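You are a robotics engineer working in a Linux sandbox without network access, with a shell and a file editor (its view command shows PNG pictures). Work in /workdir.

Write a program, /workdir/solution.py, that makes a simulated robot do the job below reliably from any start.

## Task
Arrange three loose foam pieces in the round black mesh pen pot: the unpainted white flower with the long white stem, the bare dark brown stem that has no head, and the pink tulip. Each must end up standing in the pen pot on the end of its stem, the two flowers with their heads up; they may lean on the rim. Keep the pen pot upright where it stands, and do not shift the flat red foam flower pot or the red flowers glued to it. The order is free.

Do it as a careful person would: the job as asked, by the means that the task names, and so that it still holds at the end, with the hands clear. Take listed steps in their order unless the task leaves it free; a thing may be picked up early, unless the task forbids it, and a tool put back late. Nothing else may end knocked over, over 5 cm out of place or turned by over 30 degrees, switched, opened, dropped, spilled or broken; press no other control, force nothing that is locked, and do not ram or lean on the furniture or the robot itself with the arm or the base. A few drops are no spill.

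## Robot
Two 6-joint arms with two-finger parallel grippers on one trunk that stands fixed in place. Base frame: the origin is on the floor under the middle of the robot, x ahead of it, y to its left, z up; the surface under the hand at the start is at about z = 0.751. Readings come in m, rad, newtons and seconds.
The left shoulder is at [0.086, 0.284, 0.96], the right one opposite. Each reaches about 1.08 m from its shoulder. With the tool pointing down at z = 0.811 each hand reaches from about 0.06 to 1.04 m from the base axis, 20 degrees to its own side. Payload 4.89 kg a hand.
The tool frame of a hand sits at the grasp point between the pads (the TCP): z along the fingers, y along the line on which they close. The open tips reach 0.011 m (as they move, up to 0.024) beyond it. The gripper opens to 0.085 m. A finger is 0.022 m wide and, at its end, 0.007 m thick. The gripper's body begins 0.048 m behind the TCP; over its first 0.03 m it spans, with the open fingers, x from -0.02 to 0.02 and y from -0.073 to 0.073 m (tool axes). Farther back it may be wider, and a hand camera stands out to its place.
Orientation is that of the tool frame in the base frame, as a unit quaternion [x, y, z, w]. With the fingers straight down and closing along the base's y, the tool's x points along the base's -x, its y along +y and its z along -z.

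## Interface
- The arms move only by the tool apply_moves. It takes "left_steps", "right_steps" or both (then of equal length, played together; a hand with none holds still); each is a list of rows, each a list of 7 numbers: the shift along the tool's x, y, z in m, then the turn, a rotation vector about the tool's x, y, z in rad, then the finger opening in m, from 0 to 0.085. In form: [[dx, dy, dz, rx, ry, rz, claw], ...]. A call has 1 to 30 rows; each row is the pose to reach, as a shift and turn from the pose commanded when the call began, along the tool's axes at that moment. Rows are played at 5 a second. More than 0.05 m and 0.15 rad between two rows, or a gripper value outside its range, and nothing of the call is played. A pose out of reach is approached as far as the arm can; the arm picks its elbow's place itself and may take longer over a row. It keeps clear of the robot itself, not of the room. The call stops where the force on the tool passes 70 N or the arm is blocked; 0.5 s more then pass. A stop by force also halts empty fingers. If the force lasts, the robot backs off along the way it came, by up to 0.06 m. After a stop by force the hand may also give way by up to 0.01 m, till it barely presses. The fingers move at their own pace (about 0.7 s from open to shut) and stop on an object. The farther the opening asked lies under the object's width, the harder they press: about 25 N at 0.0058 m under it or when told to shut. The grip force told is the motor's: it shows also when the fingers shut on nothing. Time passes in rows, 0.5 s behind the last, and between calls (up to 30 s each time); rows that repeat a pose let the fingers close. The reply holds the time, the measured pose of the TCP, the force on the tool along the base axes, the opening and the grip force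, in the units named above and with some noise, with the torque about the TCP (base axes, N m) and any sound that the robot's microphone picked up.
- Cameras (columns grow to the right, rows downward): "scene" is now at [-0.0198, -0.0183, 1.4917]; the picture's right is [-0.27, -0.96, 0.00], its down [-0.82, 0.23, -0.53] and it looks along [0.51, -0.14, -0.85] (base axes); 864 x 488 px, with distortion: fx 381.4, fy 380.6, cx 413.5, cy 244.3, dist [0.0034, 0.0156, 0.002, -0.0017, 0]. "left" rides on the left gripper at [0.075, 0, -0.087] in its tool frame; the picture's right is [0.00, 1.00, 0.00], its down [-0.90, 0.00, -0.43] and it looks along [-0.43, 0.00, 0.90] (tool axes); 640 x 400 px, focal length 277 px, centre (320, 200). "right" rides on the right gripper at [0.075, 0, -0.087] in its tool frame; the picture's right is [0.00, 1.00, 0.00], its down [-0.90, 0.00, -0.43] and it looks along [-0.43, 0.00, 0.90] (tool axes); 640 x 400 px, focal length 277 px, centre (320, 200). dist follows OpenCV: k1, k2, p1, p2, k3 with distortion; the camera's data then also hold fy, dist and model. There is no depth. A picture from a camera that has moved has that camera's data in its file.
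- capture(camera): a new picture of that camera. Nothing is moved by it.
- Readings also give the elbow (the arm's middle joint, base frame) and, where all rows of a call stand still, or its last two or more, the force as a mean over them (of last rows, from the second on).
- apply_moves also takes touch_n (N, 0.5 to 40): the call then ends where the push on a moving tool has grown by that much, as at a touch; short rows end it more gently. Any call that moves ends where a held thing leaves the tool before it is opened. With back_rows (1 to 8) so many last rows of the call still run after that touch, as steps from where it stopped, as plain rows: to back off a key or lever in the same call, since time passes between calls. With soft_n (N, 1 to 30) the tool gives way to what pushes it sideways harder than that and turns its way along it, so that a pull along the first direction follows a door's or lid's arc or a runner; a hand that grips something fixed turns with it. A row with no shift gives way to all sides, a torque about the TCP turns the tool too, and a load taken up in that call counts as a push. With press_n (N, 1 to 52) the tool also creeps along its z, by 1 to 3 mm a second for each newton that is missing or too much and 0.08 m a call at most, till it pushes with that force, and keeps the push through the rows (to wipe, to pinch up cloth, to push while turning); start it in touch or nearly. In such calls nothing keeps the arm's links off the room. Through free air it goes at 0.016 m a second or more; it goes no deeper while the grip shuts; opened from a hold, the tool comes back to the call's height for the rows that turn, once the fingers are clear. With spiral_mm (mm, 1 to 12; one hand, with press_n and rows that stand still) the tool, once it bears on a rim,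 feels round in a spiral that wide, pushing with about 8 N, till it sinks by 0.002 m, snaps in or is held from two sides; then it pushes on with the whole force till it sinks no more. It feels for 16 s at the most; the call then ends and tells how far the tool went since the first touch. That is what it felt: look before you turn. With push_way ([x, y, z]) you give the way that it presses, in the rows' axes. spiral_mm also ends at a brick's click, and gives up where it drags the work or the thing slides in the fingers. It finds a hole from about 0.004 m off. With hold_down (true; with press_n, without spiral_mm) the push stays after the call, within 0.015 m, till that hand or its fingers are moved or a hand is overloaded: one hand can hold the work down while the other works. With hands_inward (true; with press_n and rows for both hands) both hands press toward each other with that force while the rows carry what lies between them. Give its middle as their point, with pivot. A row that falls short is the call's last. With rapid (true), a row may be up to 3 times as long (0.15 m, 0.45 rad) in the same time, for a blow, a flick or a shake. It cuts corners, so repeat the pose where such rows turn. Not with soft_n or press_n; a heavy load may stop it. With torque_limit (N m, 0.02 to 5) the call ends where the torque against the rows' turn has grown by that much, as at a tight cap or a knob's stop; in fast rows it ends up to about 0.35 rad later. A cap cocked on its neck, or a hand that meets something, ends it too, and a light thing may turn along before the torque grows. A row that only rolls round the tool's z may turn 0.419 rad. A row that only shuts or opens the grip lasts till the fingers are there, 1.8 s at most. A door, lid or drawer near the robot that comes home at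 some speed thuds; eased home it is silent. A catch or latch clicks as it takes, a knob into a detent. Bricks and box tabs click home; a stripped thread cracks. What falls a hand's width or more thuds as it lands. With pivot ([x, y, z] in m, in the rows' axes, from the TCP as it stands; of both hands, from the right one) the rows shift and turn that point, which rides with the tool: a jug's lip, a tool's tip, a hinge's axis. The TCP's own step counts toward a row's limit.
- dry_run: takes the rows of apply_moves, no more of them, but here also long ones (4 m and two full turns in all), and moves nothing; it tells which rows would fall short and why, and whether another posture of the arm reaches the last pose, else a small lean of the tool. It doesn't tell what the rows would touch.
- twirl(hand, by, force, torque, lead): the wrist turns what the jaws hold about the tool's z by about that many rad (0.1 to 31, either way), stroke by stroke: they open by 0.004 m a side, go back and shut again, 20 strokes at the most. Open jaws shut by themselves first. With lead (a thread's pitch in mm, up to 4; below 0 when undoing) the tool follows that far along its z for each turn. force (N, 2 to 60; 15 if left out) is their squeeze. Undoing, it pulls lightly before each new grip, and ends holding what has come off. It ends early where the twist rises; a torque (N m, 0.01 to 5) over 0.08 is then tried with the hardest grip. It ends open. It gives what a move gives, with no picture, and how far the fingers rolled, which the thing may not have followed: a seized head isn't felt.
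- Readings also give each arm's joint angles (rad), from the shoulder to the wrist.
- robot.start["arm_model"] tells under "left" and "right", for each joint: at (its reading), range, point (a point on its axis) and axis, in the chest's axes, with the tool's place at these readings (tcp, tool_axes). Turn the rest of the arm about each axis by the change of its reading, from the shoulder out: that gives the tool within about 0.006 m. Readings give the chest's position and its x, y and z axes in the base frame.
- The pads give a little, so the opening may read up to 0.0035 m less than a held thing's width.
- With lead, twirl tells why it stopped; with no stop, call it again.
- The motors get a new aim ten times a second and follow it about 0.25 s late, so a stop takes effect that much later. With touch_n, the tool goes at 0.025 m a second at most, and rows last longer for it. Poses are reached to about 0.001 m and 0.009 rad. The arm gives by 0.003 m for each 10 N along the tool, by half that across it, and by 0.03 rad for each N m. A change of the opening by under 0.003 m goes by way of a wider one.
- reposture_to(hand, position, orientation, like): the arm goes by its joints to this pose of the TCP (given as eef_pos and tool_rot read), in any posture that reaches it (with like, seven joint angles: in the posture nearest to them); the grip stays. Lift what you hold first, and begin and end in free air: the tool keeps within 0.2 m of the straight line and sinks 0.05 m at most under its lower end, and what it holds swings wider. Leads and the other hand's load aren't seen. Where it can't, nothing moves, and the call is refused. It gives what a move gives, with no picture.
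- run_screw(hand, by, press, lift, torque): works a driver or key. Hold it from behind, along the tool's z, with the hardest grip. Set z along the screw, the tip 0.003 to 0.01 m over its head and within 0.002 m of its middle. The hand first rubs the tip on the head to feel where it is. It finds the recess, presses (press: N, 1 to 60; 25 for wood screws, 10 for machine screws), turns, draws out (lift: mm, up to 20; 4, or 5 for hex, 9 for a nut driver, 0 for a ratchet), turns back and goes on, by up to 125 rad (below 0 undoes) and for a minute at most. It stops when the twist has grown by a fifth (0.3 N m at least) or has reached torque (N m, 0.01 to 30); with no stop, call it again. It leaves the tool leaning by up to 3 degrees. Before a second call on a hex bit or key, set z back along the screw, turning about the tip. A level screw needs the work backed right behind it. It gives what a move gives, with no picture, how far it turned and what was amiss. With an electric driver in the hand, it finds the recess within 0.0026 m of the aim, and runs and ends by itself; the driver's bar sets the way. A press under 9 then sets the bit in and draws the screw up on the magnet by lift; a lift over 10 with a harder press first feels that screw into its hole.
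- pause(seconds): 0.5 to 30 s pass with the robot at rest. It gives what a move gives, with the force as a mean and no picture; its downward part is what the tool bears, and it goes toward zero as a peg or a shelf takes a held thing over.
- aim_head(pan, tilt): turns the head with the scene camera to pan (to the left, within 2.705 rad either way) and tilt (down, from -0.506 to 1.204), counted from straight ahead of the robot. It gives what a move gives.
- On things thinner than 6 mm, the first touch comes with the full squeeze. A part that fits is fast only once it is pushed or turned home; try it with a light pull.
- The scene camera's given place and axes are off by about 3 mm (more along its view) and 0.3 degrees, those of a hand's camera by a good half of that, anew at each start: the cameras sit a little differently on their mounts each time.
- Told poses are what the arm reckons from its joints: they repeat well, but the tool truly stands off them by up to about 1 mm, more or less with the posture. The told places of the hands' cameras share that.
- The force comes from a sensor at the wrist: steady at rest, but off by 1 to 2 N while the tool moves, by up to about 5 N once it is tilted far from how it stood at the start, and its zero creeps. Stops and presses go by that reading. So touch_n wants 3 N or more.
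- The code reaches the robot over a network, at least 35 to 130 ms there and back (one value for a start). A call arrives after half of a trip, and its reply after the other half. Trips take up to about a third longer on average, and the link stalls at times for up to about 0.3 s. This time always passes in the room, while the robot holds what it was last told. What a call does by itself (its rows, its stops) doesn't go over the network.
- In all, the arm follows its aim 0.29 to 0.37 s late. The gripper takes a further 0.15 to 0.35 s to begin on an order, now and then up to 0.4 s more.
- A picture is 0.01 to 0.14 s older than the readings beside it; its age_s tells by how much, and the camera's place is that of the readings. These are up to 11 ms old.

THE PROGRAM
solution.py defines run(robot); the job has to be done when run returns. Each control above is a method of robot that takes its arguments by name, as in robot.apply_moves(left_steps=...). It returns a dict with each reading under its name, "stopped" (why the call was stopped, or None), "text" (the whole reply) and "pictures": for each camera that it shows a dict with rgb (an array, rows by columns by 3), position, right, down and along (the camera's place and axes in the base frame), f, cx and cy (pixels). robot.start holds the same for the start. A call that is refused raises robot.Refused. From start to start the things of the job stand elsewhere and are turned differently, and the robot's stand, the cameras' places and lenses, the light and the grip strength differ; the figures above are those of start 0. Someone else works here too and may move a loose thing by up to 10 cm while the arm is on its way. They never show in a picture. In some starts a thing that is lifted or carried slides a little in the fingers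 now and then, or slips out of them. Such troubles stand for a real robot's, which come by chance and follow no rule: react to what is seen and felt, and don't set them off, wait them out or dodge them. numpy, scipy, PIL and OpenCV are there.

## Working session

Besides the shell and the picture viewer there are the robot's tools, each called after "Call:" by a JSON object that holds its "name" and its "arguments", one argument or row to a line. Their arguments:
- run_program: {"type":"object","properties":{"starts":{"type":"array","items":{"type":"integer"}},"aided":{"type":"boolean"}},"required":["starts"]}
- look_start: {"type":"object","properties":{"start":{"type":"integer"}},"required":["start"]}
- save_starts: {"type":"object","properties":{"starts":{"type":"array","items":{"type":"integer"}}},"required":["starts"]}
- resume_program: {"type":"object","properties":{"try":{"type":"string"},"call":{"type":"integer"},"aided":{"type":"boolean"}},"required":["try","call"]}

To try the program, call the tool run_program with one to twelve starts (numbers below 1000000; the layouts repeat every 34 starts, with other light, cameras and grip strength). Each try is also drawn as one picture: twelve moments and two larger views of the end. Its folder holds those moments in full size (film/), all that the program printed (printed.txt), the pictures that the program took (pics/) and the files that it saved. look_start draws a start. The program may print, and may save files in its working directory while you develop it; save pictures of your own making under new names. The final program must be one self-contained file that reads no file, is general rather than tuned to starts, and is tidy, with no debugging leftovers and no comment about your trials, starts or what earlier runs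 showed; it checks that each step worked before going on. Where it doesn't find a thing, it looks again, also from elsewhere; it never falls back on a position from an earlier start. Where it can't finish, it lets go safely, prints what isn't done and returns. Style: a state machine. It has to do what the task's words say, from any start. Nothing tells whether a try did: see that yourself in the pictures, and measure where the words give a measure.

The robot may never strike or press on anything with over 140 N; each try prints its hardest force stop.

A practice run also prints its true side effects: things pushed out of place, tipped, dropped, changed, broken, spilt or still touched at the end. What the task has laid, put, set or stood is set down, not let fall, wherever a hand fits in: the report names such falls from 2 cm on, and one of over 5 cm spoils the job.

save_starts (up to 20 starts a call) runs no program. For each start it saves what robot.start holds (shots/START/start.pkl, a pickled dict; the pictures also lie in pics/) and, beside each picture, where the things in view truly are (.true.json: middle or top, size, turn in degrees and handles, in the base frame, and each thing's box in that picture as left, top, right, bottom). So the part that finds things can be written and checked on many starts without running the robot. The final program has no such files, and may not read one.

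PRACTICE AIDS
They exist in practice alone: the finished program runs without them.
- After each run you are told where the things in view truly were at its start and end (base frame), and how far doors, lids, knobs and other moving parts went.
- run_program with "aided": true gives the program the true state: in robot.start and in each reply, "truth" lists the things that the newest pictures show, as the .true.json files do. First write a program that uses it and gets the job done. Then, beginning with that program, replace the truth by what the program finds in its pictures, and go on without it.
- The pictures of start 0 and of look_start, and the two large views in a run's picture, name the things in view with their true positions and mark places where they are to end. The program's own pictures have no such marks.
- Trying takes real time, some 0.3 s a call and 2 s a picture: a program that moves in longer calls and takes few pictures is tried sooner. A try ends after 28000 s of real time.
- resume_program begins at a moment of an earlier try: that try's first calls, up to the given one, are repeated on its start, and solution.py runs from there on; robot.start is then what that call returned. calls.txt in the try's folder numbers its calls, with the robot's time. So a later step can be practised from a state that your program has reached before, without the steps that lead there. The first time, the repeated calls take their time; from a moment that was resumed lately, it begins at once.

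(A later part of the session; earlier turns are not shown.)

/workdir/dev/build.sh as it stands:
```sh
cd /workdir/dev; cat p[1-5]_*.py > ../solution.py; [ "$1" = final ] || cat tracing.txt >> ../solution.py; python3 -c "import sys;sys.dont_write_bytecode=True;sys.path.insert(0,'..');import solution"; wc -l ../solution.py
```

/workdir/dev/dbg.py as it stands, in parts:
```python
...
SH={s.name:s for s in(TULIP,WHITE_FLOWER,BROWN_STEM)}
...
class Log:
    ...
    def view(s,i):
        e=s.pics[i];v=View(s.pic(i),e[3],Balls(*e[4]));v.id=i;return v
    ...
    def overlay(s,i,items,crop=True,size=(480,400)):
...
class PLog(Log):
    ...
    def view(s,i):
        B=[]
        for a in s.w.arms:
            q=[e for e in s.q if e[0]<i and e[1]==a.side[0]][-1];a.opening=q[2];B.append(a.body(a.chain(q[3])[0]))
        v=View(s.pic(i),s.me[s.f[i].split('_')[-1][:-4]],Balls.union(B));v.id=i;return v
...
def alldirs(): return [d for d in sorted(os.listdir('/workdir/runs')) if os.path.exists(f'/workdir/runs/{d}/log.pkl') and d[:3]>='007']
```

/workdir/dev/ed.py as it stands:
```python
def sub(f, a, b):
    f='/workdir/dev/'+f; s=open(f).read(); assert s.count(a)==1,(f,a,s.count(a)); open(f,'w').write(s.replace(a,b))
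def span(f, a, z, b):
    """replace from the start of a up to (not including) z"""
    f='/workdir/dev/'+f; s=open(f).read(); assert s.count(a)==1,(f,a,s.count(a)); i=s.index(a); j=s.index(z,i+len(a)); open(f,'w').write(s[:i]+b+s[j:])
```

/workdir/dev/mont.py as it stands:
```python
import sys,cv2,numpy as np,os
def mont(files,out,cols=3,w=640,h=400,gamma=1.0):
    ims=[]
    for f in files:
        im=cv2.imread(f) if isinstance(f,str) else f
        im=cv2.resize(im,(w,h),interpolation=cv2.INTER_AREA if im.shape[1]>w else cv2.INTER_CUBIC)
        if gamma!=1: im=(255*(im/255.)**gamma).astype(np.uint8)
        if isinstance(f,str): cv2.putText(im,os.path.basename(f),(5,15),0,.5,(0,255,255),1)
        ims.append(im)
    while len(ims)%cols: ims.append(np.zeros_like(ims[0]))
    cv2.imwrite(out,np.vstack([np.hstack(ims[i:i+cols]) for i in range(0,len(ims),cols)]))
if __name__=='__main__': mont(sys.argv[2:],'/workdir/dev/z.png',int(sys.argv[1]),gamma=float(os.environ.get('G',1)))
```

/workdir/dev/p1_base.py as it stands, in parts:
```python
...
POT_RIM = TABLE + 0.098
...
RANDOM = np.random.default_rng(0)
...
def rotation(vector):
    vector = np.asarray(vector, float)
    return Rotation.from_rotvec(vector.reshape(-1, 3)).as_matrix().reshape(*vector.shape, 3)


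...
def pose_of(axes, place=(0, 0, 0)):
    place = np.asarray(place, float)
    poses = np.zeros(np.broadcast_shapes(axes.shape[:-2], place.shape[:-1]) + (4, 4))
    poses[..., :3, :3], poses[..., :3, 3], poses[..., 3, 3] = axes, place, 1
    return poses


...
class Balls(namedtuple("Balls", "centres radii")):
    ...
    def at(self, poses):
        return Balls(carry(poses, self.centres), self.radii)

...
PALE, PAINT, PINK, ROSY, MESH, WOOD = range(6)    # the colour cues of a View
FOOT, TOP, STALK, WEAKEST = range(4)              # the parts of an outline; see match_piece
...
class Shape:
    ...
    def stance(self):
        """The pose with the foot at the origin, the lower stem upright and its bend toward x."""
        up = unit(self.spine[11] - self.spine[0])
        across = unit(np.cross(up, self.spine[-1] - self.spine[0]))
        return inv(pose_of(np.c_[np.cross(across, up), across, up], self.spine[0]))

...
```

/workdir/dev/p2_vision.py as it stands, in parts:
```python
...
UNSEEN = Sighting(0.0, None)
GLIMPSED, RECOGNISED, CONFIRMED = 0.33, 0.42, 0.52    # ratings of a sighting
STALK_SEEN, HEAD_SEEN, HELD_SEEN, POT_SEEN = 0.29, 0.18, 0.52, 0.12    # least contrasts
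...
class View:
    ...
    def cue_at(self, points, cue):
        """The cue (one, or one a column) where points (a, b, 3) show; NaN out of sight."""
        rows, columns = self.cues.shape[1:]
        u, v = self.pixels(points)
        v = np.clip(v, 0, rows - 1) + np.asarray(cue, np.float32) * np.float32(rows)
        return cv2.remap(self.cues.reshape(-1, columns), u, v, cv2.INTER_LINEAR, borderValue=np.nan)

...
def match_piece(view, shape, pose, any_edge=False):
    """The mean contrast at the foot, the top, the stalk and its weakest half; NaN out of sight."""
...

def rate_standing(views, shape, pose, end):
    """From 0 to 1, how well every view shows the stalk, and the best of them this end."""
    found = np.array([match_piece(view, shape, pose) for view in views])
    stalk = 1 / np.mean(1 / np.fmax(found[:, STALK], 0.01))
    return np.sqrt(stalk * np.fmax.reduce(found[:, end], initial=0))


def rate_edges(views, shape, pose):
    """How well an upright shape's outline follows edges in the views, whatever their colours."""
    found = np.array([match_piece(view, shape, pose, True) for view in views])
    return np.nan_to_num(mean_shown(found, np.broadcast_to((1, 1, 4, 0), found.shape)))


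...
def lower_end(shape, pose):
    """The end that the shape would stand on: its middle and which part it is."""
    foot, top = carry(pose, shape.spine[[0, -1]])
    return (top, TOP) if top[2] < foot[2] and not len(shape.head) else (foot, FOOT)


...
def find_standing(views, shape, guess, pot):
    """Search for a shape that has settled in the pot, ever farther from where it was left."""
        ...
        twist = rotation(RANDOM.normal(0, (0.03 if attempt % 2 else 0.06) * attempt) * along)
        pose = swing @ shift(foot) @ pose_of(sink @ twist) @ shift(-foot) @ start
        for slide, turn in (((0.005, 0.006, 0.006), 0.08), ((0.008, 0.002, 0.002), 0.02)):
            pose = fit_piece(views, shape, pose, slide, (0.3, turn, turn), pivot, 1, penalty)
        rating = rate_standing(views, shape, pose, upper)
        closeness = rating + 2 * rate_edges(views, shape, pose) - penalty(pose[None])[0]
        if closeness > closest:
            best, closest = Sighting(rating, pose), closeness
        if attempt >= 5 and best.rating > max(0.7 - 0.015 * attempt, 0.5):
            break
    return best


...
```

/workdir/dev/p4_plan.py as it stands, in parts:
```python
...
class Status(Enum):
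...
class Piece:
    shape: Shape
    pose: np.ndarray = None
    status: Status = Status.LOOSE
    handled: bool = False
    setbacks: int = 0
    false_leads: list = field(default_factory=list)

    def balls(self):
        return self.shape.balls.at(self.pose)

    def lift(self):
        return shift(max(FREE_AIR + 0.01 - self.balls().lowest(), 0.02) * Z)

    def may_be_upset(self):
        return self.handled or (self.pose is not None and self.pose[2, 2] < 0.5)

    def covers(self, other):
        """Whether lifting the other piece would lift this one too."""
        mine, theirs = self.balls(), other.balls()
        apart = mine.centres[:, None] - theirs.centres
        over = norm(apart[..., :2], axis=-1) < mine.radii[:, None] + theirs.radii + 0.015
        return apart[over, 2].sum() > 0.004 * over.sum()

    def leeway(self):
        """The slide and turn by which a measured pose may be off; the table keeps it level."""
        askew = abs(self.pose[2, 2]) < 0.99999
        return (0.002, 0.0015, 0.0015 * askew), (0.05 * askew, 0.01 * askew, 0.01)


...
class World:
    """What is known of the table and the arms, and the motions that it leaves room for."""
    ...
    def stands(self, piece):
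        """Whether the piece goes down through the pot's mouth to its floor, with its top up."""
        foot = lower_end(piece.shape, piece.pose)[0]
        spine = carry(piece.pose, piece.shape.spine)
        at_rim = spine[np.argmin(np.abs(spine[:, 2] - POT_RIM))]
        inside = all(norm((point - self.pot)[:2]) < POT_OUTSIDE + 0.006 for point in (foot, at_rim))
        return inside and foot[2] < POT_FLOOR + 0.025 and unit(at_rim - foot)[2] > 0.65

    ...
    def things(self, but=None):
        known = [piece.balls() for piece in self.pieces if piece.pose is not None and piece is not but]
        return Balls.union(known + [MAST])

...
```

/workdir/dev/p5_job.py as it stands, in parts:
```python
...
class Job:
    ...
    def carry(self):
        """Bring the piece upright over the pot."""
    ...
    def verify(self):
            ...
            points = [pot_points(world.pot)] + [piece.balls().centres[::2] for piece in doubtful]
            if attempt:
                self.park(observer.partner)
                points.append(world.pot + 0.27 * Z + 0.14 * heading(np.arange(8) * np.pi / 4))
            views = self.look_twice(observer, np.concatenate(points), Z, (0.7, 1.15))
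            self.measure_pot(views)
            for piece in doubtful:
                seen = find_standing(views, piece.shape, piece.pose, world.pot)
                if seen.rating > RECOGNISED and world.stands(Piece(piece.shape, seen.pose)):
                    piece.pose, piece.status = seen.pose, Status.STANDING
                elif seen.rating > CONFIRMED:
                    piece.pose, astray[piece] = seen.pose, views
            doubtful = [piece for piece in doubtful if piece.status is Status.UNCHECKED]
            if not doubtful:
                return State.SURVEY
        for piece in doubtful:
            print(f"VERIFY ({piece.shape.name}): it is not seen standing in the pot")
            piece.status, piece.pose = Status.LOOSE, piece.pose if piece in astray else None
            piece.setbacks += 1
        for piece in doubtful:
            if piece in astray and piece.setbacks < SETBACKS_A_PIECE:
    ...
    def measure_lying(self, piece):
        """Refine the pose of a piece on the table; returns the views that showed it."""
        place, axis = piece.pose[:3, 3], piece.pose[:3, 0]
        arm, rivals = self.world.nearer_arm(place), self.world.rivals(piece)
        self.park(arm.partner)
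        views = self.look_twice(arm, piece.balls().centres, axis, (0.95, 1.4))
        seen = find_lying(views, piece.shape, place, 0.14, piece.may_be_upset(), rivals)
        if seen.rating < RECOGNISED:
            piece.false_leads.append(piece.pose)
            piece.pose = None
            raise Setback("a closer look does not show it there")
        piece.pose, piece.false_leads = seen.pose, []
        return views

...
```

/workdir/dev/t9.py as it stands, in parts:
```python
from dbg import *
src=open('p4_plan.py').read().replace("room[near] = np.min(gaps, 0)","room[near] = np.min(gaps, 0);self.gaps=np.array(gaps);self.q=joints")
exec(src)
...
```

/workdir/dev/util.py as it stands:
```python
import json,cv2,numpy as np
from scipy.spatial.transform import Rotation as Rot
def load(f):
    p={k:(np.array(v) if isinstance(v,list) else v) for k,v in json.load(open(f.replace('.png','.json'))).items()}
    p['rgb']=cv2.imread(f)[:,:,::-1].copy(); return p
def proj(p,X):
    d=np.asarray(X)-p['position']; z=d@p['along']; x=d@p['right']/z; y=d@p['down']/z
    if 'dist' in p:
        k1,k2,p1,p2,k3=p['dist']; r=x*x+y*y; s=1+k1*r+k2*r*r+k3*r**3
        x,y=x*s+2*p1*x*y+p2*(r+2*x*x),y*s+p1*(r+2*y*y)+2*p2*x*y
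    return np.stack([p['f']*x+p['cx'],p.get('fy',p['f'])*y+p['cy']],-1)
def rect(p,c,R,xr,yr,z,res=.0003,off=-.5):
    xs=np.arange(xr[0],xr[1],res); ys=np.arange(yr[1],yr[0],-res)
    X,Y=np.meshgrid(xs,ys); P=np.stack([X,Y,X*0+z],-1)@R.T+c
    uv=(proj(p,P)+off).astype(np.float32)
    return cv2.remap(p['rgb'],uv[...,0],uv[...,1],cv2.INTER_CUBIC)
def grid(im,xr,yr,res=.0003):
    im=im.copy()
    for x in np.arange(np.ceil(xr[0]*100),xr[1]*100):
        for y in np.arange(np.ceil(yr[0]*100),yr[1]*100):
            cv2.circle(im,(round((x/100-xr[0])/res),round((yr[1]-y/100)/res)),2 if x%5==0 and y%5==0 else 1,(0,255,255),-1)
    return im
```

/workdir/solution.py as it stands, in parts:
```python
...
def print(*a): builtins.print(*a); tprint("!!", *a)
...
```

```bash
cd /workdir/dev; export OMP_NUM_THREADS=1 OPENBLAS_NUM_THREADS=1; cat > t44.py <<'E'
from dbg import *
class R: start=pickle.load(open('/workdir/shots/0/start.pkl','rb'))
W=World(R);k=int(sys.argv[1]);rows=[]
def feats(V,sh,pose): return [np.array([match_piece(v,sh,pose,a) for v in V]) for a in (False,True)]
for d in [d for d in alldirs() if d[:3] in('020','024','028')][k::2]:
    L=Log(d);ev=[e for e in L.ev if e[0]=='find_standing' and e[5] is not None];seen=set();groups={}
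    for e in ev: groups.setdefault(tuple(e[1]),[]).append(e)
    for ids,es in groups.items():
        V=[L.view(i) for i in ids];W.pot=es[0][3][1];new=any(e[2] not in seen for e in es)
        for e in es:
            seen.add(e[2]);sh=SH[e[2]];up=TOP if lower_end(sh,e[5])[1]==FOOT else FOOT
            rows.append((d,ids,e[2],1,W.stands(Piece(sh,e[5])),up,*feats(V,sh,e[5]),e[5]))
        if new:
            for n,sh in SH.items():
                if n in seen or (len(seen)==1 and RANDOM.uniform()<.6): continue
                g=pose_of(rotation(RANDOM.uniform(-np.pi,np.pi)*Z),W.pot)@pose_of(rotation(.5*Y),(-.028,0,.008))@sh.stance()
                r=find_standing(V,sh,g,W.pot)
                rows.append((d,ids,n,0,W.stands(Piece(sh,r.pose)),TOP,*feats(V,sh,r.pose),r.pose))
    pickle.dump(rows,open(f'st{k}.pkl','wb'))
E
(python3 t44.py 0 & python3 t44.py 1; wait) 2>&1 | tail
```

```text
Still running in the background as job /tmp/bash_jobs.1000/68918d35af24 (pid 9445).
```

```bash
cd /workdir/dev; cat /tmp/bash_jobs.1000/68918d35af24/stdout; cat > t45.py <<'E'
import pickle,numpy as np
np.set_printoptions(precision=2,suppress=True,linewidth=200)
R=pickle.load(open('st0.pkl','rb'))+pickle.load(open('st1.pkl','rb'))
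def rate(r,w,col=2):
    f=(1-w)*r[6]+w*r[7];st=1/np.mean(1/np.fmax(f[:,col],.01));return np.sqrt(st*np.fmax.reduce(f[:,r[5]],initial=0))
for n in("pink tulip","white flower","brown stem"):
    P=[r for r in R if r[2]==n and r[3] and r[4]];N=[r for r in R if r[2]==n and not r[3]]
    print(n,len(P),len(N),sum(r[4] for r in N))
    for w,c in((0,2),(.5,2),(1,2),(.5,3),(1,3)):
        print('  ',w,c,'pos',np.sort([rate(r,w,c) for r in P])[:8],'neg',np.sort([rate(r,w,c) for r in N if r[4]])[::-1][:6],'astray',np.sort([rate(r,w,c) for r in N if not r[4]])[::-1][:3])
E
python3 t45.py
```

```text
pink tulip 73 14 14
   0 2 pos [0.18 0.42 0.48 0.5  0.5  0.51 0.52 0.53] neg [0.23 0.12 0.06 0.04 0.02 0.01] astray []
   0.5 2 pos [0.41 0.56 0.57 0.59 0.6  0.61 0.61 0.62] neg [0.34 0.33 0.32 0.31 0.31 0.31] astray []
   1 2 pos [0.58 0.65 0.65 0.67 0.68 0.7  0.7  0.7 ] neg [0.52 0.5  0.5  0.48 0.46 0.39] astray []
   0.5 3 pos [0.28 0.3  0.31 0.36 0.41 0.41 0.45 0.46] neg [0.27 0.26 0.25 0.22 0.22 0.2 ] astray []
   1 3 pos [0.29 0.39 0.42 0.45 0.46 0.54 0.55 0.56] neg [0.49 0.42 0.39 0.36 0.33 0.33] astray []
white flower 44 51 51
   0 2 pos [0.   0.   0.27 0.28 0.3  0.34 0.37 0.41] neg [0.67 0.51 0.49 0.46 0.43 0.41] astray []
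   0.5 2 pos [0.   0.38 0.39 0.42 0.46 0.5  0.5  0.55] neg [0.72 0.58 0.56 0.55 0.53 0.52] astray []
   1 2 pos [0.   0.47 0.57 0.57 0.62 0.64 0.66 0.67] neg [0.77 0.74 0.71 0.68 0.66 0.65] astray []
   0.5 3 pos [0.   0.31 0.33 0.33 0.34 0.39 0.4  0.43] neg [0.62 0.53 0.5  0.48 0.45 0.43] astray []
   1 3 pos [0.   0.43 0.5  0.51 0.51 0.54 0.55 0.55] neg [0.69 0.68 0.66 0.63 0.61 0.61] astray []
brown stem 111 0 0
   0 2 pos [0.19 0.24 0.41 0.43 0.46 0.47 0.48 0.49] neg [] astray []
   0.5 2 pos [0.4  0.42 0.52 0.53 0.55 0.55 0.56 0.58] neg [] astray []
   1 2 pos [0.54 0.57 0.57 0.59 0.66 0.66 0.66 0.67] neg [] astray []
   0.5 3 pos [0.12 0.17 0.24 0.31 0.31 0.34 0.34 0.36] neg [] astray []
   1 3 pos [0.14 0.26 0.33 0.41 0.46 0.46 0.48 0.49] neg [] astray []
```

```bash
cd /workdir/dev; export OMP_NUM_THREADS=1 OPENBLAS_NUM_THREADS=1; cat > t46.py <<'E'
from dbg import *
R=pickle.load(open('st0.pkl','rb'))+pickle.load(open('st1.pkl','rb'))
def rate(r,w,col=2):
    f=(1-w)*r[6]+w*r[7];st=1/np.mean(1/np.fmax(f[:,col],.01));return np.sqrt(st*np.fmax.reduce(f[:,r[5]],initial=0))
def over(r):
    sp=carry(r[8],SH[r[2]].balls.centres);sp=sp[sp[:,2]>POT_RIM];o={}
    for q in R:
        if q[0]==r[0] and q[1]<=r[1] and q[3] and q[2]!=r[2]:
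            o[q[2][0]]=int(1000*np.median(norm(sp[:,None]-carry(q[8],SH[q[2]].balls.centres),axis=-1).min(1)))
    return o
N=sorted([r for r in R if not r[3]],key=lambda r:-rate(r,.5))[:16];ims=[]
for r in N: print(r[:3],round(rate(r,0),2),round(rate(r,.5),2),over(r),r[6].round(2).tolist(),r[7].round(2).tolist())
for r in N[:6]:
    L=Log(r[0]);ims+=[L.overlay(i,[(SH[r[2]],r[8])]) for i in r[1]]
mont(ims,'z.png',4,480,400)
print()
P=sorted([r for r in R if r[3]],key=lambda r:rate(r,0))[:16]
for r in P: print(r[:3],round(rate(r,0),2),round(rate(r,.5),2),over(r),r[6].round(2).tolist(),r[7].round(2).tolist())
print(sorted([min(over(r).values(),default=99) for r in R if r[3]])[:20])
E
python3 t46.py | sed 's/nan/-/g; s/0\././g; s/, / /g'
```

```text
('020_start165' (82 84) 'white flower') .67 .72 {'b': 42 'p': 2} [[- .52 .94 .85] [- .31 .8 .46]] [[- .66 .96 .93] [- .5 .85 .59]]
('020_start157' (81 83) 'white flower') .39 .58 {'b': 170 'p': 4} [[- .11 .75 .47] [- .25 .55 .19]] [[- .32 .82 .65] [- .69 .77 .7]]
('020_start151' (114 116) 'white flower') .49 .56 {'b': 169 'p': 5} [[- .27 .95 .91] [- .01 .81 .62]] [[- .44 .96 .94] [- .34 .89 .77]]
('020_start144' (90 92) 'white flower') .34 .55 {'b': 171 'p': 2} [[- .14 .9 .7] [- .0 .78 .65]] [[- .56 .92 .79] [- .29 .88 .77]]
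('020_start147' (79 81) 'white flower') .51 .53 {'b': 38 'p': 159} [[- .37 .85 .68] [- - .6 .3]] [[- .4 .87 .72] [- - .67 .46]]
('024_start207' (81 83) 'white flower') .41 .52 {'b': 36 'p': 13} [[- .09 .86 .74] [- .3 .42 .01]] [[- .41 .89 .81] [- .58 .52 .19]]
('028_start288' (101 103) 'white flower') .43 .51 {'b': 16 'p': 12} [[- .42 .29 .06] [- .0 .82 .73]] [[- .65 .4 .19] [- .39 .87 .81]]
('020_start160' (42 44) 'white flower') .46 .5 {'b': 18} [[- .34 .72 .59] [- - .57 .45]] [[- .4 .78 .67] [- - .65 .53]]
('024_start205' (81 84) 'white flower') .29 .49 {'b': 169 'p': 2} [[- .07 .76 .47] [- .12 .67 .36]] [[- .34 .86 .72] [- .53 .76 .58]]
('028_start266' (84 86) 'white flower') .31 .49 {'b': 168 'p': 13} [[- .0 .57 .3] [- .23 .33 .02]] [[- .26 .76 .59] [- .63 .66 .52]]
('028_start231' (84 86) 'white flower') .4 .49 {'b': 37 'p': 167} [[- .21 .62 .33] [- .05 .92 .78]] [[- .39 .75 .52] [- .34 .94 .85]]
('028_start288' (54 56) 'white flower') .4 .49 {'b': 15} [[- - .77 .58] [- .23 .59 .42]] [[- - .84 .69] [- .43 .71 .59]]
('028_start235' (82 84) 'white flower') .35 .48 {'b': 18 'p': 4} [[- .23 .58 .16] [- .0 .52 .29]] [[- .55 .66 .35] [- .39 .65 .5]]
('028_start224' (79 81) 'white flower') .36 .47 {'b': 28 'p': 5} [[- .21 .53 .08] [- - .82 .54]] [[- .42 .67 .37] [- - .88 .73]]
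('024_start218' (94 96) 'white flower') .35 .47 {'b': 166 'p': 16} [[- .35 .26 .0] [- .12 .5 .25]] [[- .58 .53 .34] [- .42 .63 .5]]
('024_start213' (81 83) 'white flower') .33 .46 {'b': 18 'p': 17} [[- .0 .8 .67] [- .37 .18 .0]] [[- .38 .88 .77] [- .6 .43 .18]]

('020_start147' (115 118) 'white flower') .0 .0 {'b': 27 'p': 170} [[- - .57 .4] [- - .82 .66]] [[- - .79 .73] [- - .88 .78]]
('028_start227' (116 118) 'white flower') .0 .38 {'b': 30 'p': 36} [[- .0 .52 .21] [- - .74 .47]] [[- .4 .78 .64] [- - .82 .6]]
('028_start229' (81 83) 'pink tulip') .18 .41 {'b': 86} [[- .0 .06 .0] [- .35 .41 .14]] [[- .44 .45 .28] [- .61 .69 .5]]
('024_start210' (54 56) 'brown stem') .19 .42 {} [[- .67 .03 .0] [- .59 .31 .13]] [[- .87 .29 .2] [- .75 .51 .4]]
('024_start210' (49 51) 'brown stem') .24 .4 {} [[- .55 .12 .0] [- .21 .09 .02]] [[- .79 .47 .37] [- .47 .31 .21]]
('028_start222' (117 119) 'white flower') .27 .42 {'b': 162 'p': 161} [[- .2 .7 .57] [- .18 .23 .0]] [[- .47 .84 .79] [- .47 .6 .43]]
('020_start165' (120 122) 'white flower') .28 .46 {'b': 33 'p': 20} [[- - .74 .34] [- .22 .23 .0]] [[- - .84 .67] [- .48 .74 .44]]
('028_start266' (160 162) 'white flower') .3 .39 {'b': 18 'p': 165} [[- - .78 .46] [- .13 .67 .52]] [[- - .87 .69] [- .26 .8 .75]]
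('024_start210' (44 46) 'brown stem') .31 .43 {} [[- .83 .13 .0] [- .0 .1 .0]] [[- .86 .33 .22] [- .81 .32 .17]]
('028_start266' (121 123) 'white flower') .34 .5 {'b': 167 'p': 50} [[- .32 .25 .0] [- .25 .7 .4]] [[- .57 .62 .52] [- .49 .83 .62]]
('028_start266' (132 134) 'white flower') .37 .5 {'b': 164 'p': 50} [[- .22 .57 .32] [- .0 .75 .59]] [[- .48 .73 .62] [- .61 .89 .79]]
('024_start218' (132 134) 'brown stem') .38 .52 {'p': 101 'w': 9} [[- .25 .72 .33] [- .12 .48 .11]] [[- .42 .81 .56] [- .73 .64 .48]]
('020_start138' (43 45) 'brown stem') .41 .58 {} [[- .29 .63 .55] [- .0 .54 .01]] [[- .77 .77 .68] [- .71 .66 .05]]
('028_start266' (126 128) 'white flower') .41 .55 {'b': 165 'p': 52} [[- .26 .76 .65] [- .34 .38 .16]] [[- .54 .84 .76] [- .57 .73 .68]]
('024_start210' (173 175) 'pink tulip') .42 .56 {'b': 28 'w': 156} [[- .69 .42 .15] [- .58 .18 .0]] [[- .81 .6 .4] [- .81 .54 .37]]
('028_start229' (81 83) 'brown stem') .43 .56 {'p': 62} [[.0 - .34 .16] [.79 - .17 .06]] [[.81 - .48 .34] [.83 - .57 .42]]
[1 3 4 5 6 6 6 6 7 7 7 7 7 7 8 8 8 8 8 8]
```

View /workdir/dev/z.png

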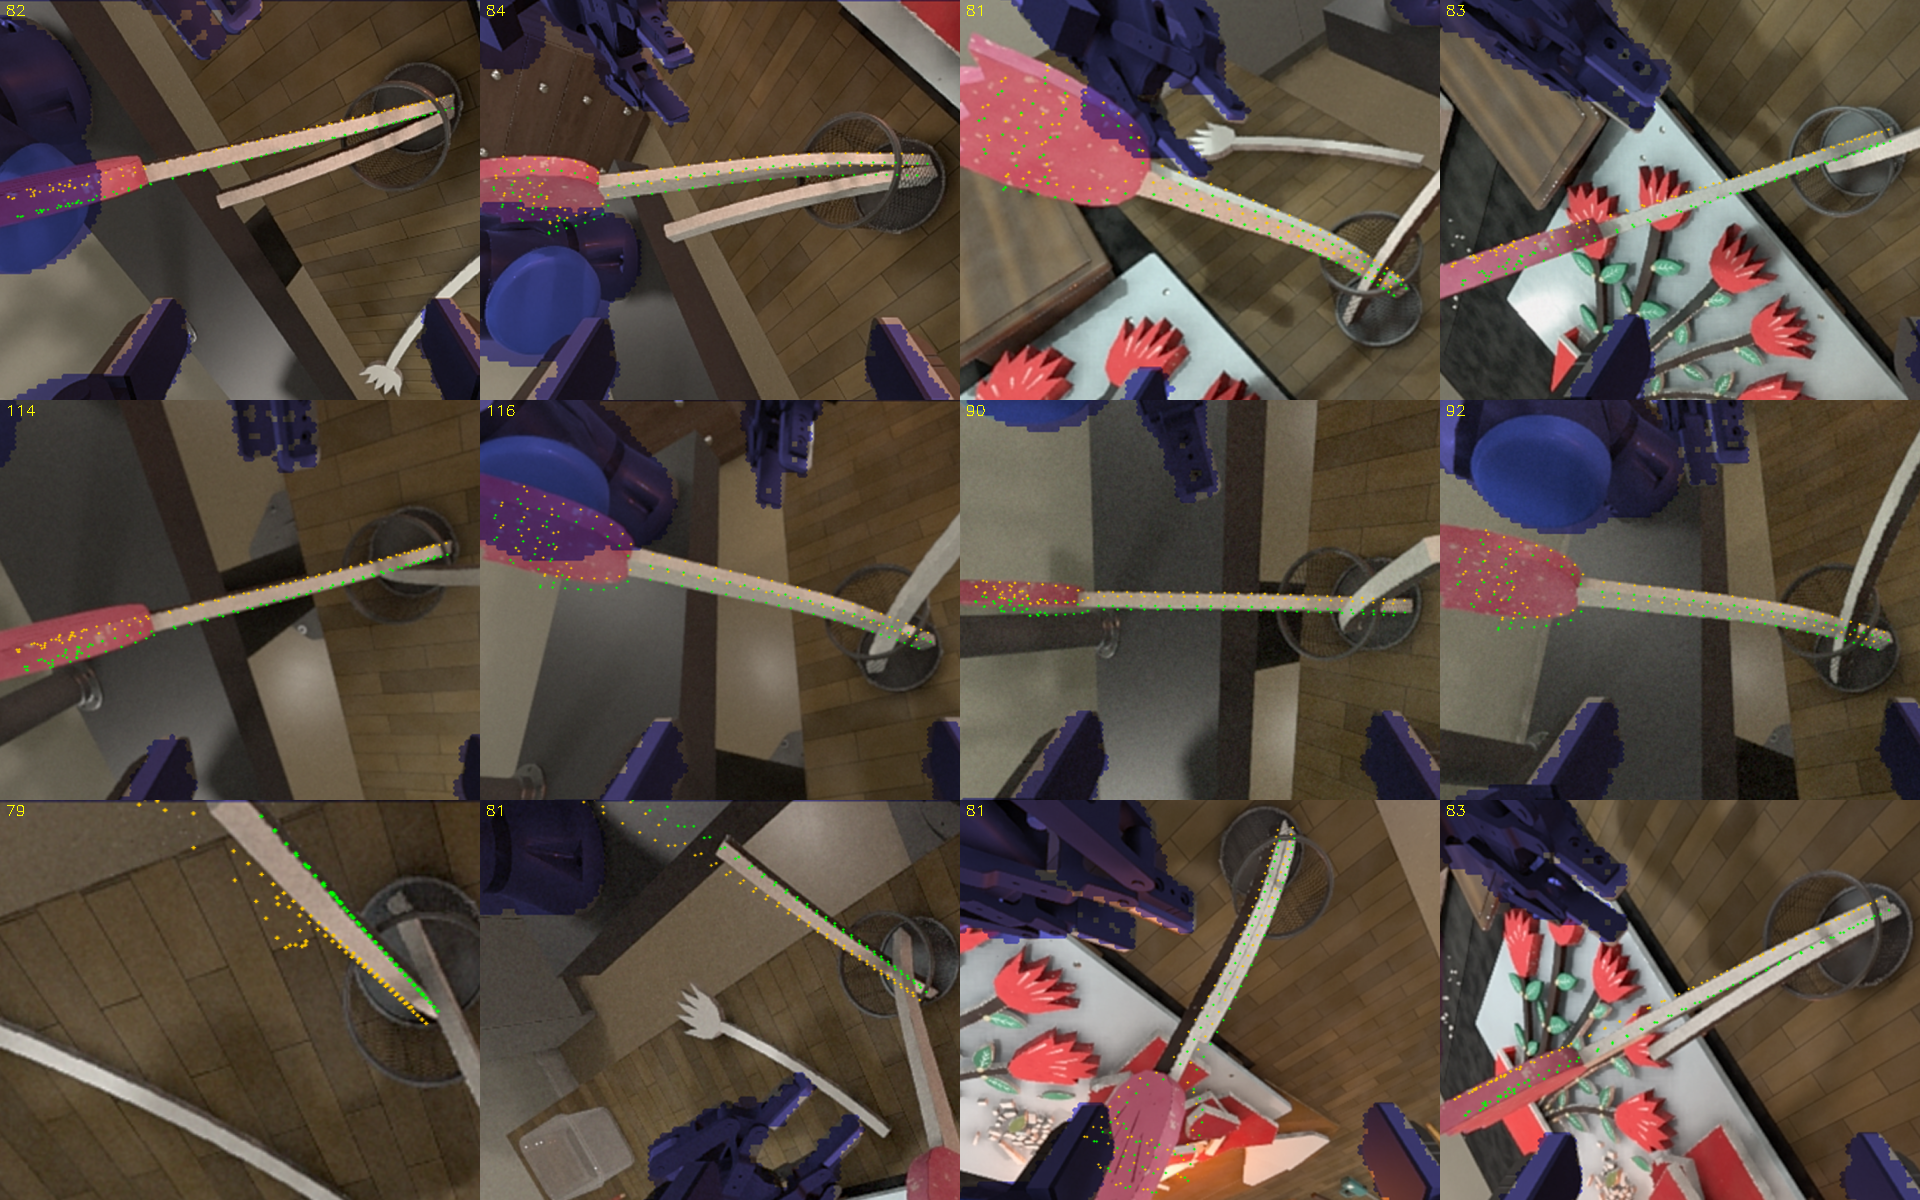

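```bash
cd /workdir/dev; export OMP_NUM_THREADS=1 OPENBLAS_NUM_THREADS=1; cat > t47.py <<'E'
from dbg import *
R=pickle.load(open('st0.pkl','rb'))+pickle.load(open('st1.pkl','rb'));O=[];d=None
for r in R:
    if r[0]!=d: d=r[0];L=Log(d);C={}
    sh=SH[r[2]];V=[C.setdefault(i,None) or C.__setitem__(i,L.view(i)) or C[i] for i in r[1]]
    if len(sh.head):
        pts=carry(r[8],sh.balls.centres[len(sh.spine):])[None];ros=np.array([v.cue_at(pts,ROSY)[0] for v in V])
    else: ros=None
    O.append((*r,ros))
pickle.dump(O,open('st.pkl','wb'))
E
python3 t47.py; cat > t48.py <<'E'
import pickle,numpy as np
np.set_printoptions(precision=2,suppress=True,linewidth=200)
R=pickle.load(open('st.pkl','rb'))
def share(r):
    return 1 if r[9] is None else ((r[9]>.4) if r[2][0]=='p' else (r[9]<.4)).mean(1)
def rate(r,w,k,col=2):
    f=(1-w)*r[6]+w*r[7];st=1/np.mean(1/np.fmax(f[:,col],.01));return np.sqrt(st*np.fmax.reduce(f[:,r[5]]*(share(r)>k),initial=0))
for n in("pink tulip","white flower"):
    P=[r for r in R if r[2]==n and r[3] and r[4]];N=[r for r in R if r[2]==n and not r[3]]
    print(n,np.sort([share(r).max() for r in P])[:12],np.sort([share(r).min() for r in P])[:20])
    for w,k in((.5,.3),(.5,.5),(.5,.7),(1,.5),(1,.7)):
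        print('  ',w,k,'pos',np.sort([rate(r,w,k) for r in P])[:12],'neg',np.sort([rate(r,w,k) for r in N if r[4]])[::-1][:8])
for r in sorted(P,key=lambda r:rate(r,.5,.5))[:9]: print(r[:2],round(rate(r,.5,.5),2),share(r))
E
python3 t48.py
```

```text
pink tulip [0.3 0.3 0.4 0.6 0.6 0.8 0.8 0.9 0.9 0.9 0.9 0.9] [0.  0.  0.  0.1 0.1 0.1 0.2 0.3 0.3 0.4 0.5 0.6 0.6 0.6 0.6 0.6 0.7 0.7 0.7 0.7]
   0.5 0.3 pos [0.   0.   0.41 0.56 0.57 0.59 0.6  0.61 0.62 0.63 0.64 0.64] neg [0. 0. 0. 0. 0. 0. 0. 0.]
   0.5 0.5 pos [0.   0.   0.   0.41 0.56 0.57 0.59 0.6  0.61 0.61 0.62 0.63] neg [0. 0. 0. 0. 0. 0. 0. 0.]
   0.5 0.7 pos [0.   0.   0.   0.   0.   0.54 0.54 0.56 0.57 0.59 0.59 0.6 ] neg [0. 0. 0. 0. 0. 0. 0. 0.]
   1 0.5 pos [0.   0.   0.   0.58 0.65 0.65 0.67 0.68 0.68 0.7  0.7  0.7 ] neg [0. 0. 0. 0. 0. 0. 0. 0.]
   1 0.7 pos [0.   0.   0.   0.   0.   0.63 0.63 0.64 0.65 0.65 0.67 0.68] neg [0. 0. 0. 0. 0. 0. 0. 0.]
white flower [0.   0.18 0.27 0.82 0.82 0.91 0.91 0.91 0.91 1.   1.   1.  ] [0.   0.   0.   0.   0.   0.09 0.09 0.09 0.09 0.18 0.18 0.18 0.27 0.27 0.36 0.36 0.45 0.64 0.73 0.82]
   0.5 0.3 pos [0.   0.   0.   0.38 0.39 0.42 0.5  0.5  0.55 0.58 0.58 0.59] neg [0.53 0.5  0.49 0.49 0.46 0.46 0.45 0.43]
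   0.5 0.5 pos [0.   0.   0.   0.38 0.39 0.42 0.5  0.5  0.55 0.58 0.58 0.59] neg [0.5  0.49 0.49 0.46 0.45 0.43 0.4  0.38]
   0.5 0.7 pos [0.   0.   0.   0.38 0.39 0.42 0.5  0.5  0.55 0.58 0.58 0.59] neg [0.5  0.49 0.45 0.43 0.4  0.38 0.37 0.34]
   1 0.5 pos [0.   0.   0.   0.47 0.57 0.57 0.64 0.66 0.67 0.67 0.67 0.68] neg [0.64 0.59 0.57 0.57 0.57 0.53 0.53 0.52]
   1 0.7 pos [0.   0.   0.   0.47 0.57 0.57 0.64 0.66 0.67 0.67 0.67 0.68] neg [0.59 0.57 0.57 0.53 0.53 0.52 0.47 0.47]
('020_start147', (115, 118)) 0.0 [0. 0.]
('020_start165', (120, 122)) 0.0 [0.   0.18]
('024_start210', (173, 175)) 0.0 [0.18 0.27]
('028_start227', (116, 118)) 0.38 [0.91 0.09]
('028_start266', (160, 162)) 0.39 [0.   0.82]
('028_start222', (117, 119)) 0.42 [1. 1.]
('028_start266', (121, 123)) 0.5 [1. 1.]
('028_start266', (132, 134)) 0.5 [1. 1.]
('028_start266', (126, 128)) 0.55 [0.82 1.  ]
```

```bash
cd /workdir/dev; export OMP_NUM_THREADS=1 OPENBLAS_NUM_THREADS=1; cat ed.py; cat > e.py <<'E'
from ed import *
span('p2_vision.py','def rate_standing(','def rate_edges(','''def head_shows(view, shape, pose):
    """Whether most of the head, if there is one, is in sight and as rosy or as plain as it should be."""
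    if not len(shape.head):
        return True
    rosy = view.cue_at(carry(pose, shape.balls.centres[len(shape.spine):])[None], ROSY)
    return np.mean(rosy > 0.4 if shape.head_cue == PINK else rosy < 0.4) > 0.5


def rate_standing(views, shape, pose, end):
    """From 0 to 1, how well every view shows the stalk, and the best of them this end."""
    found = np.mean([[match_piece(view, shape, pose, any_edge) for view in views]
                     for any_edge in (False, True)], 0)
    stalk = 1 / np.mean(1 / np.fmax(found[:, STALK], 0.01))
    telling = [head_shows(view, shape, pose) for view in views]
    return np.sqrt(stalk * np.fmax.reduce(found[telling, end], initial=0))


''')
sub('p2_vision.py','max(0.7 - 0.015 * attempt, 0.5)','max(0.77 - 0.012 * attempt, CERTAIN)')
sub('p2_vision.py','GLIMPSED, RECOGNISED, CONFIRMED = 0.33, 0.42, 0.52 ','GLIMPSED, RECOGNISED, CONFIRMED, CERTAIN = 0.33, 0.42, 0.52, 0.61 ')
sub('p4_plan.py','''    false_leads: list = field(default_factory=list)

''','''    false_leads: list = field(default_factory=list)    # where a closer look did not show it
    suspected: list = field(default_factory=list)      # where it may stand unrecognised

    def confirm(self, pose):
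        self.pose, self.false_leads, self.suspected = pose, [], []

''')
sub('p4_plan.py','''        known = [piece.balls() for piece in self.pieces if piece.pose is not None and piece is not but]
''','''        known = [piece.shape.balls.at(pose) for piece in self.pieces if piece is not but
                 for pose in (piece.pose, *piece.suspected) if pose is not None]
''')
sub('p5_job.py','''                if seen.rating > RECOGNISED and world.stands(Piece(piece.shape, seen.pose)):
                    piece.pose, piece.status = seen.pose, Status.STANDING
                elif seen.rating > CONFIRMED:
                    piece.pose, astray[piece] = seen.pose, views
''','''                if seen.rating > CONFIRMED and world.stands(Piece(piece.shape, seen.pose)):
                    piece.confirm(seen.pose)
                    piece.status = Status.STANDING
                elif seen.rating > CERTAIN:
                    piece.confirm(seen.pose)
                    astray[piece] = views
                elif piece not in astray and not piece.suspected:
                    piece.suspected = [piece.pose, seen.pose]
''')
sub('p5_job.py','''        piece.pose, piece.false_leads = seen.pose, []
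''','''        piece.confirm(seen.pose)
''')
E
python3 e.py; bash build.sh; cat > t49.py <<'E'
from dbg import *
class R: start=pickle.load(open('/workdir/shots/0/start.pkl','rb'))
W=World(R);k=int(sys.argv[1])
for d in [d for d in alldirs() if d[:3] in('020','024','028')][k::2]:
    L=Log(d);ev=[e for e in L.ev if e[0]=='find_standing' and e[5] is not None];seen=set();groups={};s=d
    for e in ev: groups.setdefault(tuple(e[1]),[]).append(e)
    for ids,es in groups.items():
        V=[L.view(i) for i in ids];W.pot=es[0][3][1];new=any(e[2] not in seen for e in es);s+=' |'
        for e in es:
            seen.add(e[2]);sh=SH[e[2]];r=find_standing(V,sh,e[3][0],W.pot);st=W.stands(Piece(sh,r.pose));m=norm(r.pose[:3,3]-e[5][:3,3])*1000
            s+=f" {e[2][0]}{r.rating*100:.0f}{'' if r.rating>CONFIRMED else 'X'}{'' if st else 'A'}{f':{m:.0f}' if m>6 else ''}"
        if new and len(seen)==2:
            for n,sh in SH.items():
                if n in seen: continue
                g=pose_of(rotation(RANDOM.uniform(-np.pi,np.pi)*Z),W.pot)@pose_of(rotation(.5*Y),(-.028,0,.008))@sh.stance()
                r=find_standing(V,sh,g,W.pot);s+=f" ({n[0]}{r.rating*100:.0f}{'!!' if r.rating>CONFIRMED else ''})"
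    print(s,flush=True)
E
(python3 t49.py 0 >o1.txt & python3 t49.py 1 >o2.txt; wait) 2>&1 | tail; cat o1.txt o2.txt
```

```text
def sub(f, a, b):
    f='/workdir/dev/'+f; s=open(f).read(); assert s.count(a)==1,(f,a,s.count(a)); open(f,'w').write(s.replace(a,b))
def span(f, a, z, b):
    """replace from the start of a up to (not including) z"""
    f='/workdir/dev/'+f; s=open(f).read(); assert s.count(a)==1,(f,a,s.count(a)); i=s.index(a); j=s.index(z,i+len(a)); open(f,'w').write(s[:i]+b+s[j:])
1804 ../solution.py
Still running in the background as job /tmp/bash_jobs.1000/dea13829e440 (pid 9527).
```

```bash
cd /workdir/dev; sleep 100; cat o1.txt o2.txt
```

```text
020_start138 | b58 | b81 | p62 b83 (w36) | p69:16 w62 b71:19
020_start147 | b89 | p77 b79 (w53!!) | p77 w0X b52:17 | w73
020_start155 | b90 | p56:12 b89 (w40) | p63 w73 b81
020_start160 | b82 | p73 b90 (w0) | p75 w61 b83
020_start165 | b94 | p79 b92 (w33) | p75 w50X:18 b66A | w71 b62:16
020_start168 | b94 | p66 b66:17 (w40) | p66 w70 b67:11
024_start204 | b92 | p64 b80 (w37) | p70:22 w68 b76
024_start207 | b88 | p62:8 b84 (w39) | p69 w70 b68
024_start209 | b86 | p71 b71 (w43) | p57 w68 b65
024_start211 | b91 | p68 b84 (w27) | p70 w58 b53
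024_start214 | b87 | p75 b92 (w29) | p75 w64 b74:16
024_start217 | b86 | p71 b79:24 (w19) | p64 w68 b62
028_start222 | b93 | p59 b69:26 (w0) | p72 w54:34 b72 | w71
028_start226 | b70 | p71 b73:12 (w36) | p71 w72 b68
028_start229 | b60 | p57:37 b54:62 (w33) | p37X:54 | p51X:27 w71 b80
028_start231 | b96 | p0X b95 (w46) | p60 w58 b76:10
028_start254 | b72 | p68 b75 (w29) | p73 w76 b57:11
028_start267 | b88 | p70 b79 (w39) | p68 w66 b65
020_start144 | b87 | p87 b79:7 (w34) | p83 w66 b87:15
020_start151 | b73 | p81 b79 (w0) | p83 w63 b90
020_start157 | b92 | p81 b90 (w22) | p79 w66 b55:11
020_start164 | b95 | p70 b92 (w37) | p77 w80 b86
020_start166 | b89 | p64 b62:21 (w21) | p72 w68 b74
020_start169 | b77 | p73 b92 (w40) | p88 w63 b60:91
024_start205 | b89 | p78 b88 (w29) | p86 w63 b86
024_start208 | b86 | p64 b73 (w44) | p68 w61 b62
024_start210 | b47XA:6 | b34X:14 | b43X | b80 | p72 b67:9 (w27) | p55:10 w48X:15 b72
024_start213 | b90 | p69 b65 (w32) | p64 w68 b48X:17
024_start216 | b78 | p67 b78 (w27) | p74 w83 b72
024_start218 | b80 | p78 b91 (w30) | p78 w64 b53:67 | b64
028_start224 | b94 | p69 b90 (w38) | p0X w75 b67:9
028_start227 | b94 | p76 b82 (w0) | p68 w40X b76 | w59
028_start230 | b88 | p64 b84 (w36) | p70 w66 b76
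028_start235 | b83 | p64 b76 (w34) | p67 w72 b70
028_start266 | b77 | p75 b86 (w44) | p64 w50X b73 | w54 | w50X | w39X | w61
028_start288 | b90 | p69 b75 (w30) | p66:16 w68 b73:28
```

Call:
{"name": "run_program", "arguments": {
  "starts": [266,306]
}}

```text
start 266: the program ran to its end; ended at 527 s after 177 calls; force stops 0; side effects: none; picture: runs/029_start266/film.png
truly, at the start (base frame, m): unpainted foam flower middle [0.418, -0.119, 0.756], turned -81.0 degrees; pen pot top [0.524, 0.108, 0.754], turned -121.0 degrees; foam stem middle [0.429, 0.485, 0.755], turned 16.0 degrees; foam tulip middle [0.698, -0.046, 0.799], turned 89.0 degrees; foam offcut middle [0.679, 0.301, 0.819], turned 96.0 degrees; foam offcut middle [0.778, 0.307, 0.828], turned 121.0 degrees; foam offcut middle [0.704, 0.278, 0.81], turned 144.0 degrees; foam bar middle [0.731, 0.378, 0.795], turned 29.0 degrees; foam offcut middle [0.692, 0.367, 0.786], turned 65.0 degrees; foam scrap middle [0.74, 0.357, 0.793], turned 102.0 degrees; foam flower middle [0.811, -0.174, 0.791], turned 90.0 degrees; foam flower middle [0.809, -0.096, 0.791], turned 90.0 degrees; foam offcut middle [0.78, 0.288, 0.806], turned 101.0 degrees; foam offcut middle [0.792, 0.298, 0.79], turned 55.0 degrees; foam offcut middle [0.722, 0.178, 0.823], turned 94.0 degrees; foam flower middle [0.806, -0.017, 0.791], turned 90.0 degrees
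truly, at the end (base frame, m): unpainted foam flower middle [0.469, 0.066, 0.899], turned 23.0 degrees; pen pot top [0.522, 0.107, 0.754], turned -121.0 degrees; foam stem middle [0.551, 0.13, 0.848], turned 24.0 degrees; foam tulip middle [0.597, 0.103, 0.901], turned -49.0 degrees
truly, parts that move: lighter child lock slides from 0 (shut) to 6 (open) mm: -0 at the start, -0 to -0 on the way, -0 at the end; wooden box lid turns from 0 (shut) to 100 (open) degrees: -0 at the start, -0 to -0 on the way, -0 at the end
CARRY (brown stem): it slipped out of the fingers
AIM (brown stem): it has swivelled in the fingers
CARRY (pink tulip): it slipped out of the fingers
All three pieces stand in the pen pot.

start 306: the program ran to its end; ended at 347 s after 123 calls; force stops 0; side effects: none; picture: runs/029_start306/film.png
truly, at the start (base frame, m): unpainted foam flower middle [0.502, -0.309, 0.755], turned -6.0 degrees; pen pot top [0.359, 0.1, 0.754], turned 79.0 degrees; foam stem middle [0.439, 0.358, 0.755], turned 1.0 degrees; foam tulip middle [0.698, 0.004, 0.799], turned 89.0 degrees; foam offcut middle [0.679, 0.351, 0.819], turned 96.0 degrees; foam offcut middle [0.704, 0.328, 0.81], turned 144.0 degrees; wooden box lid middle [0.7, -0.426, 0.819], turned to -0.0 degrees (shut 0.0, open 100.0); foam offcut middle [0.722, 0.228, 0.823], turned 94.0 degrees; foam offcut middle [0.778, 0.357, 0.828], turned 121.0 degrees; foam flower middle [0.811, -0.124, 0.791], turned 90.0 degrees; foam offcut middle [0.692, 0.417, 0.786], turned 65.0 degrees; foam offcut middle [0.678, 0.233, 0.789], turned 2.0 degrees; foam flower middle [0.854, -0.163, 0.791], turned 90.0 degrees; foam bar middle [0.731, 0.428, 0.795], turned 29.0 degrees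; foam scrap middle [0.74, 0.407, 0.793], turned 102.0 degrees; foam offcut middle [0.731, 0.222, 0.806], turned 67.0 degrees
truly, at the end (base frame, m): unpainted foam flower middle [0.291, 0.127, 0.89], turned -13.0 degrees; pen pot top [0.36, 0.101, 0.754], turned 79.0 degrees; foam stem middle [0.324, 0.108, 0.846], turned 168.0 degrees; foam tulip middle [0.439, 0.074, 0.895], turned -16.0 degrees
truly, parts that move: wooden box lid turns from 0 (shut) to 100 (open) degrees: -0 at the start, -0 to -0 on the way, -0 at the end
All three pieces stand in the pen pot.
```

```bash
cd /workdir/dev; cp ../solution.py sol_029.py; bash build.sh final; cd ..; awk 'length>105{print FILENAME": "FNR": "length}' solution.py; grep -nE "open\(|pickle|truth|tprint|start[0-9]|TODO|debug" solution.py; python3 - <<'E'
import ast,re,collections
s=open('/workdir/solution.py').read();t=ast.parse(s)
names=[]
for n in ast.walk(t):
    if isinstance(n,(ast.FunctionDef,ast.ClassDef)): names.append(n.name)
    if isinstance(n,ast.alias): names.append((n.asname or n.name).split('.')[-1])
    if isinstance(n,ast.Name) and isinstance(n.ctx,ast.Store): names.append(n.id)
    if isinstance(n,ast.Attribute) and isinstance(n.ctx,ast.Store): names.append(n.attr)
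    if isinstance(n,ast.arg): names.append(n.arg)
print([n for n in set(names) if len(re.findall(r'\b'+n+r'\b',s))<2])
for f in ast.walk(t):
    if isinstance(f,ast.FunctionDef):
        st={n.id for n in ast.walk(f) if isinstance(n,ast.Name) and isinstance(n.ctx,ast.Store)}|{a.arg for a in f.args.args}
        ld={n.id for n in ast.walk(f) if isinstance(n,ast.Name) and isinstance(n.ctx,ast.Load)}
        if st-ld-{'_','self'}: print(f.name,st-ld)
E
tail -5 solution.py; md5sum solution.py
```

```text
1713 ../solution.py
['recover', 'release', 'aim', 'verify', 'inspect', 'prepare', 'approach', 'search', 'finish']
            self.withdraw(arm)


def run(robot):
    Job(robot).run()
f5715dcd2ec793ccba5d16c7b6835443  solution.py
```

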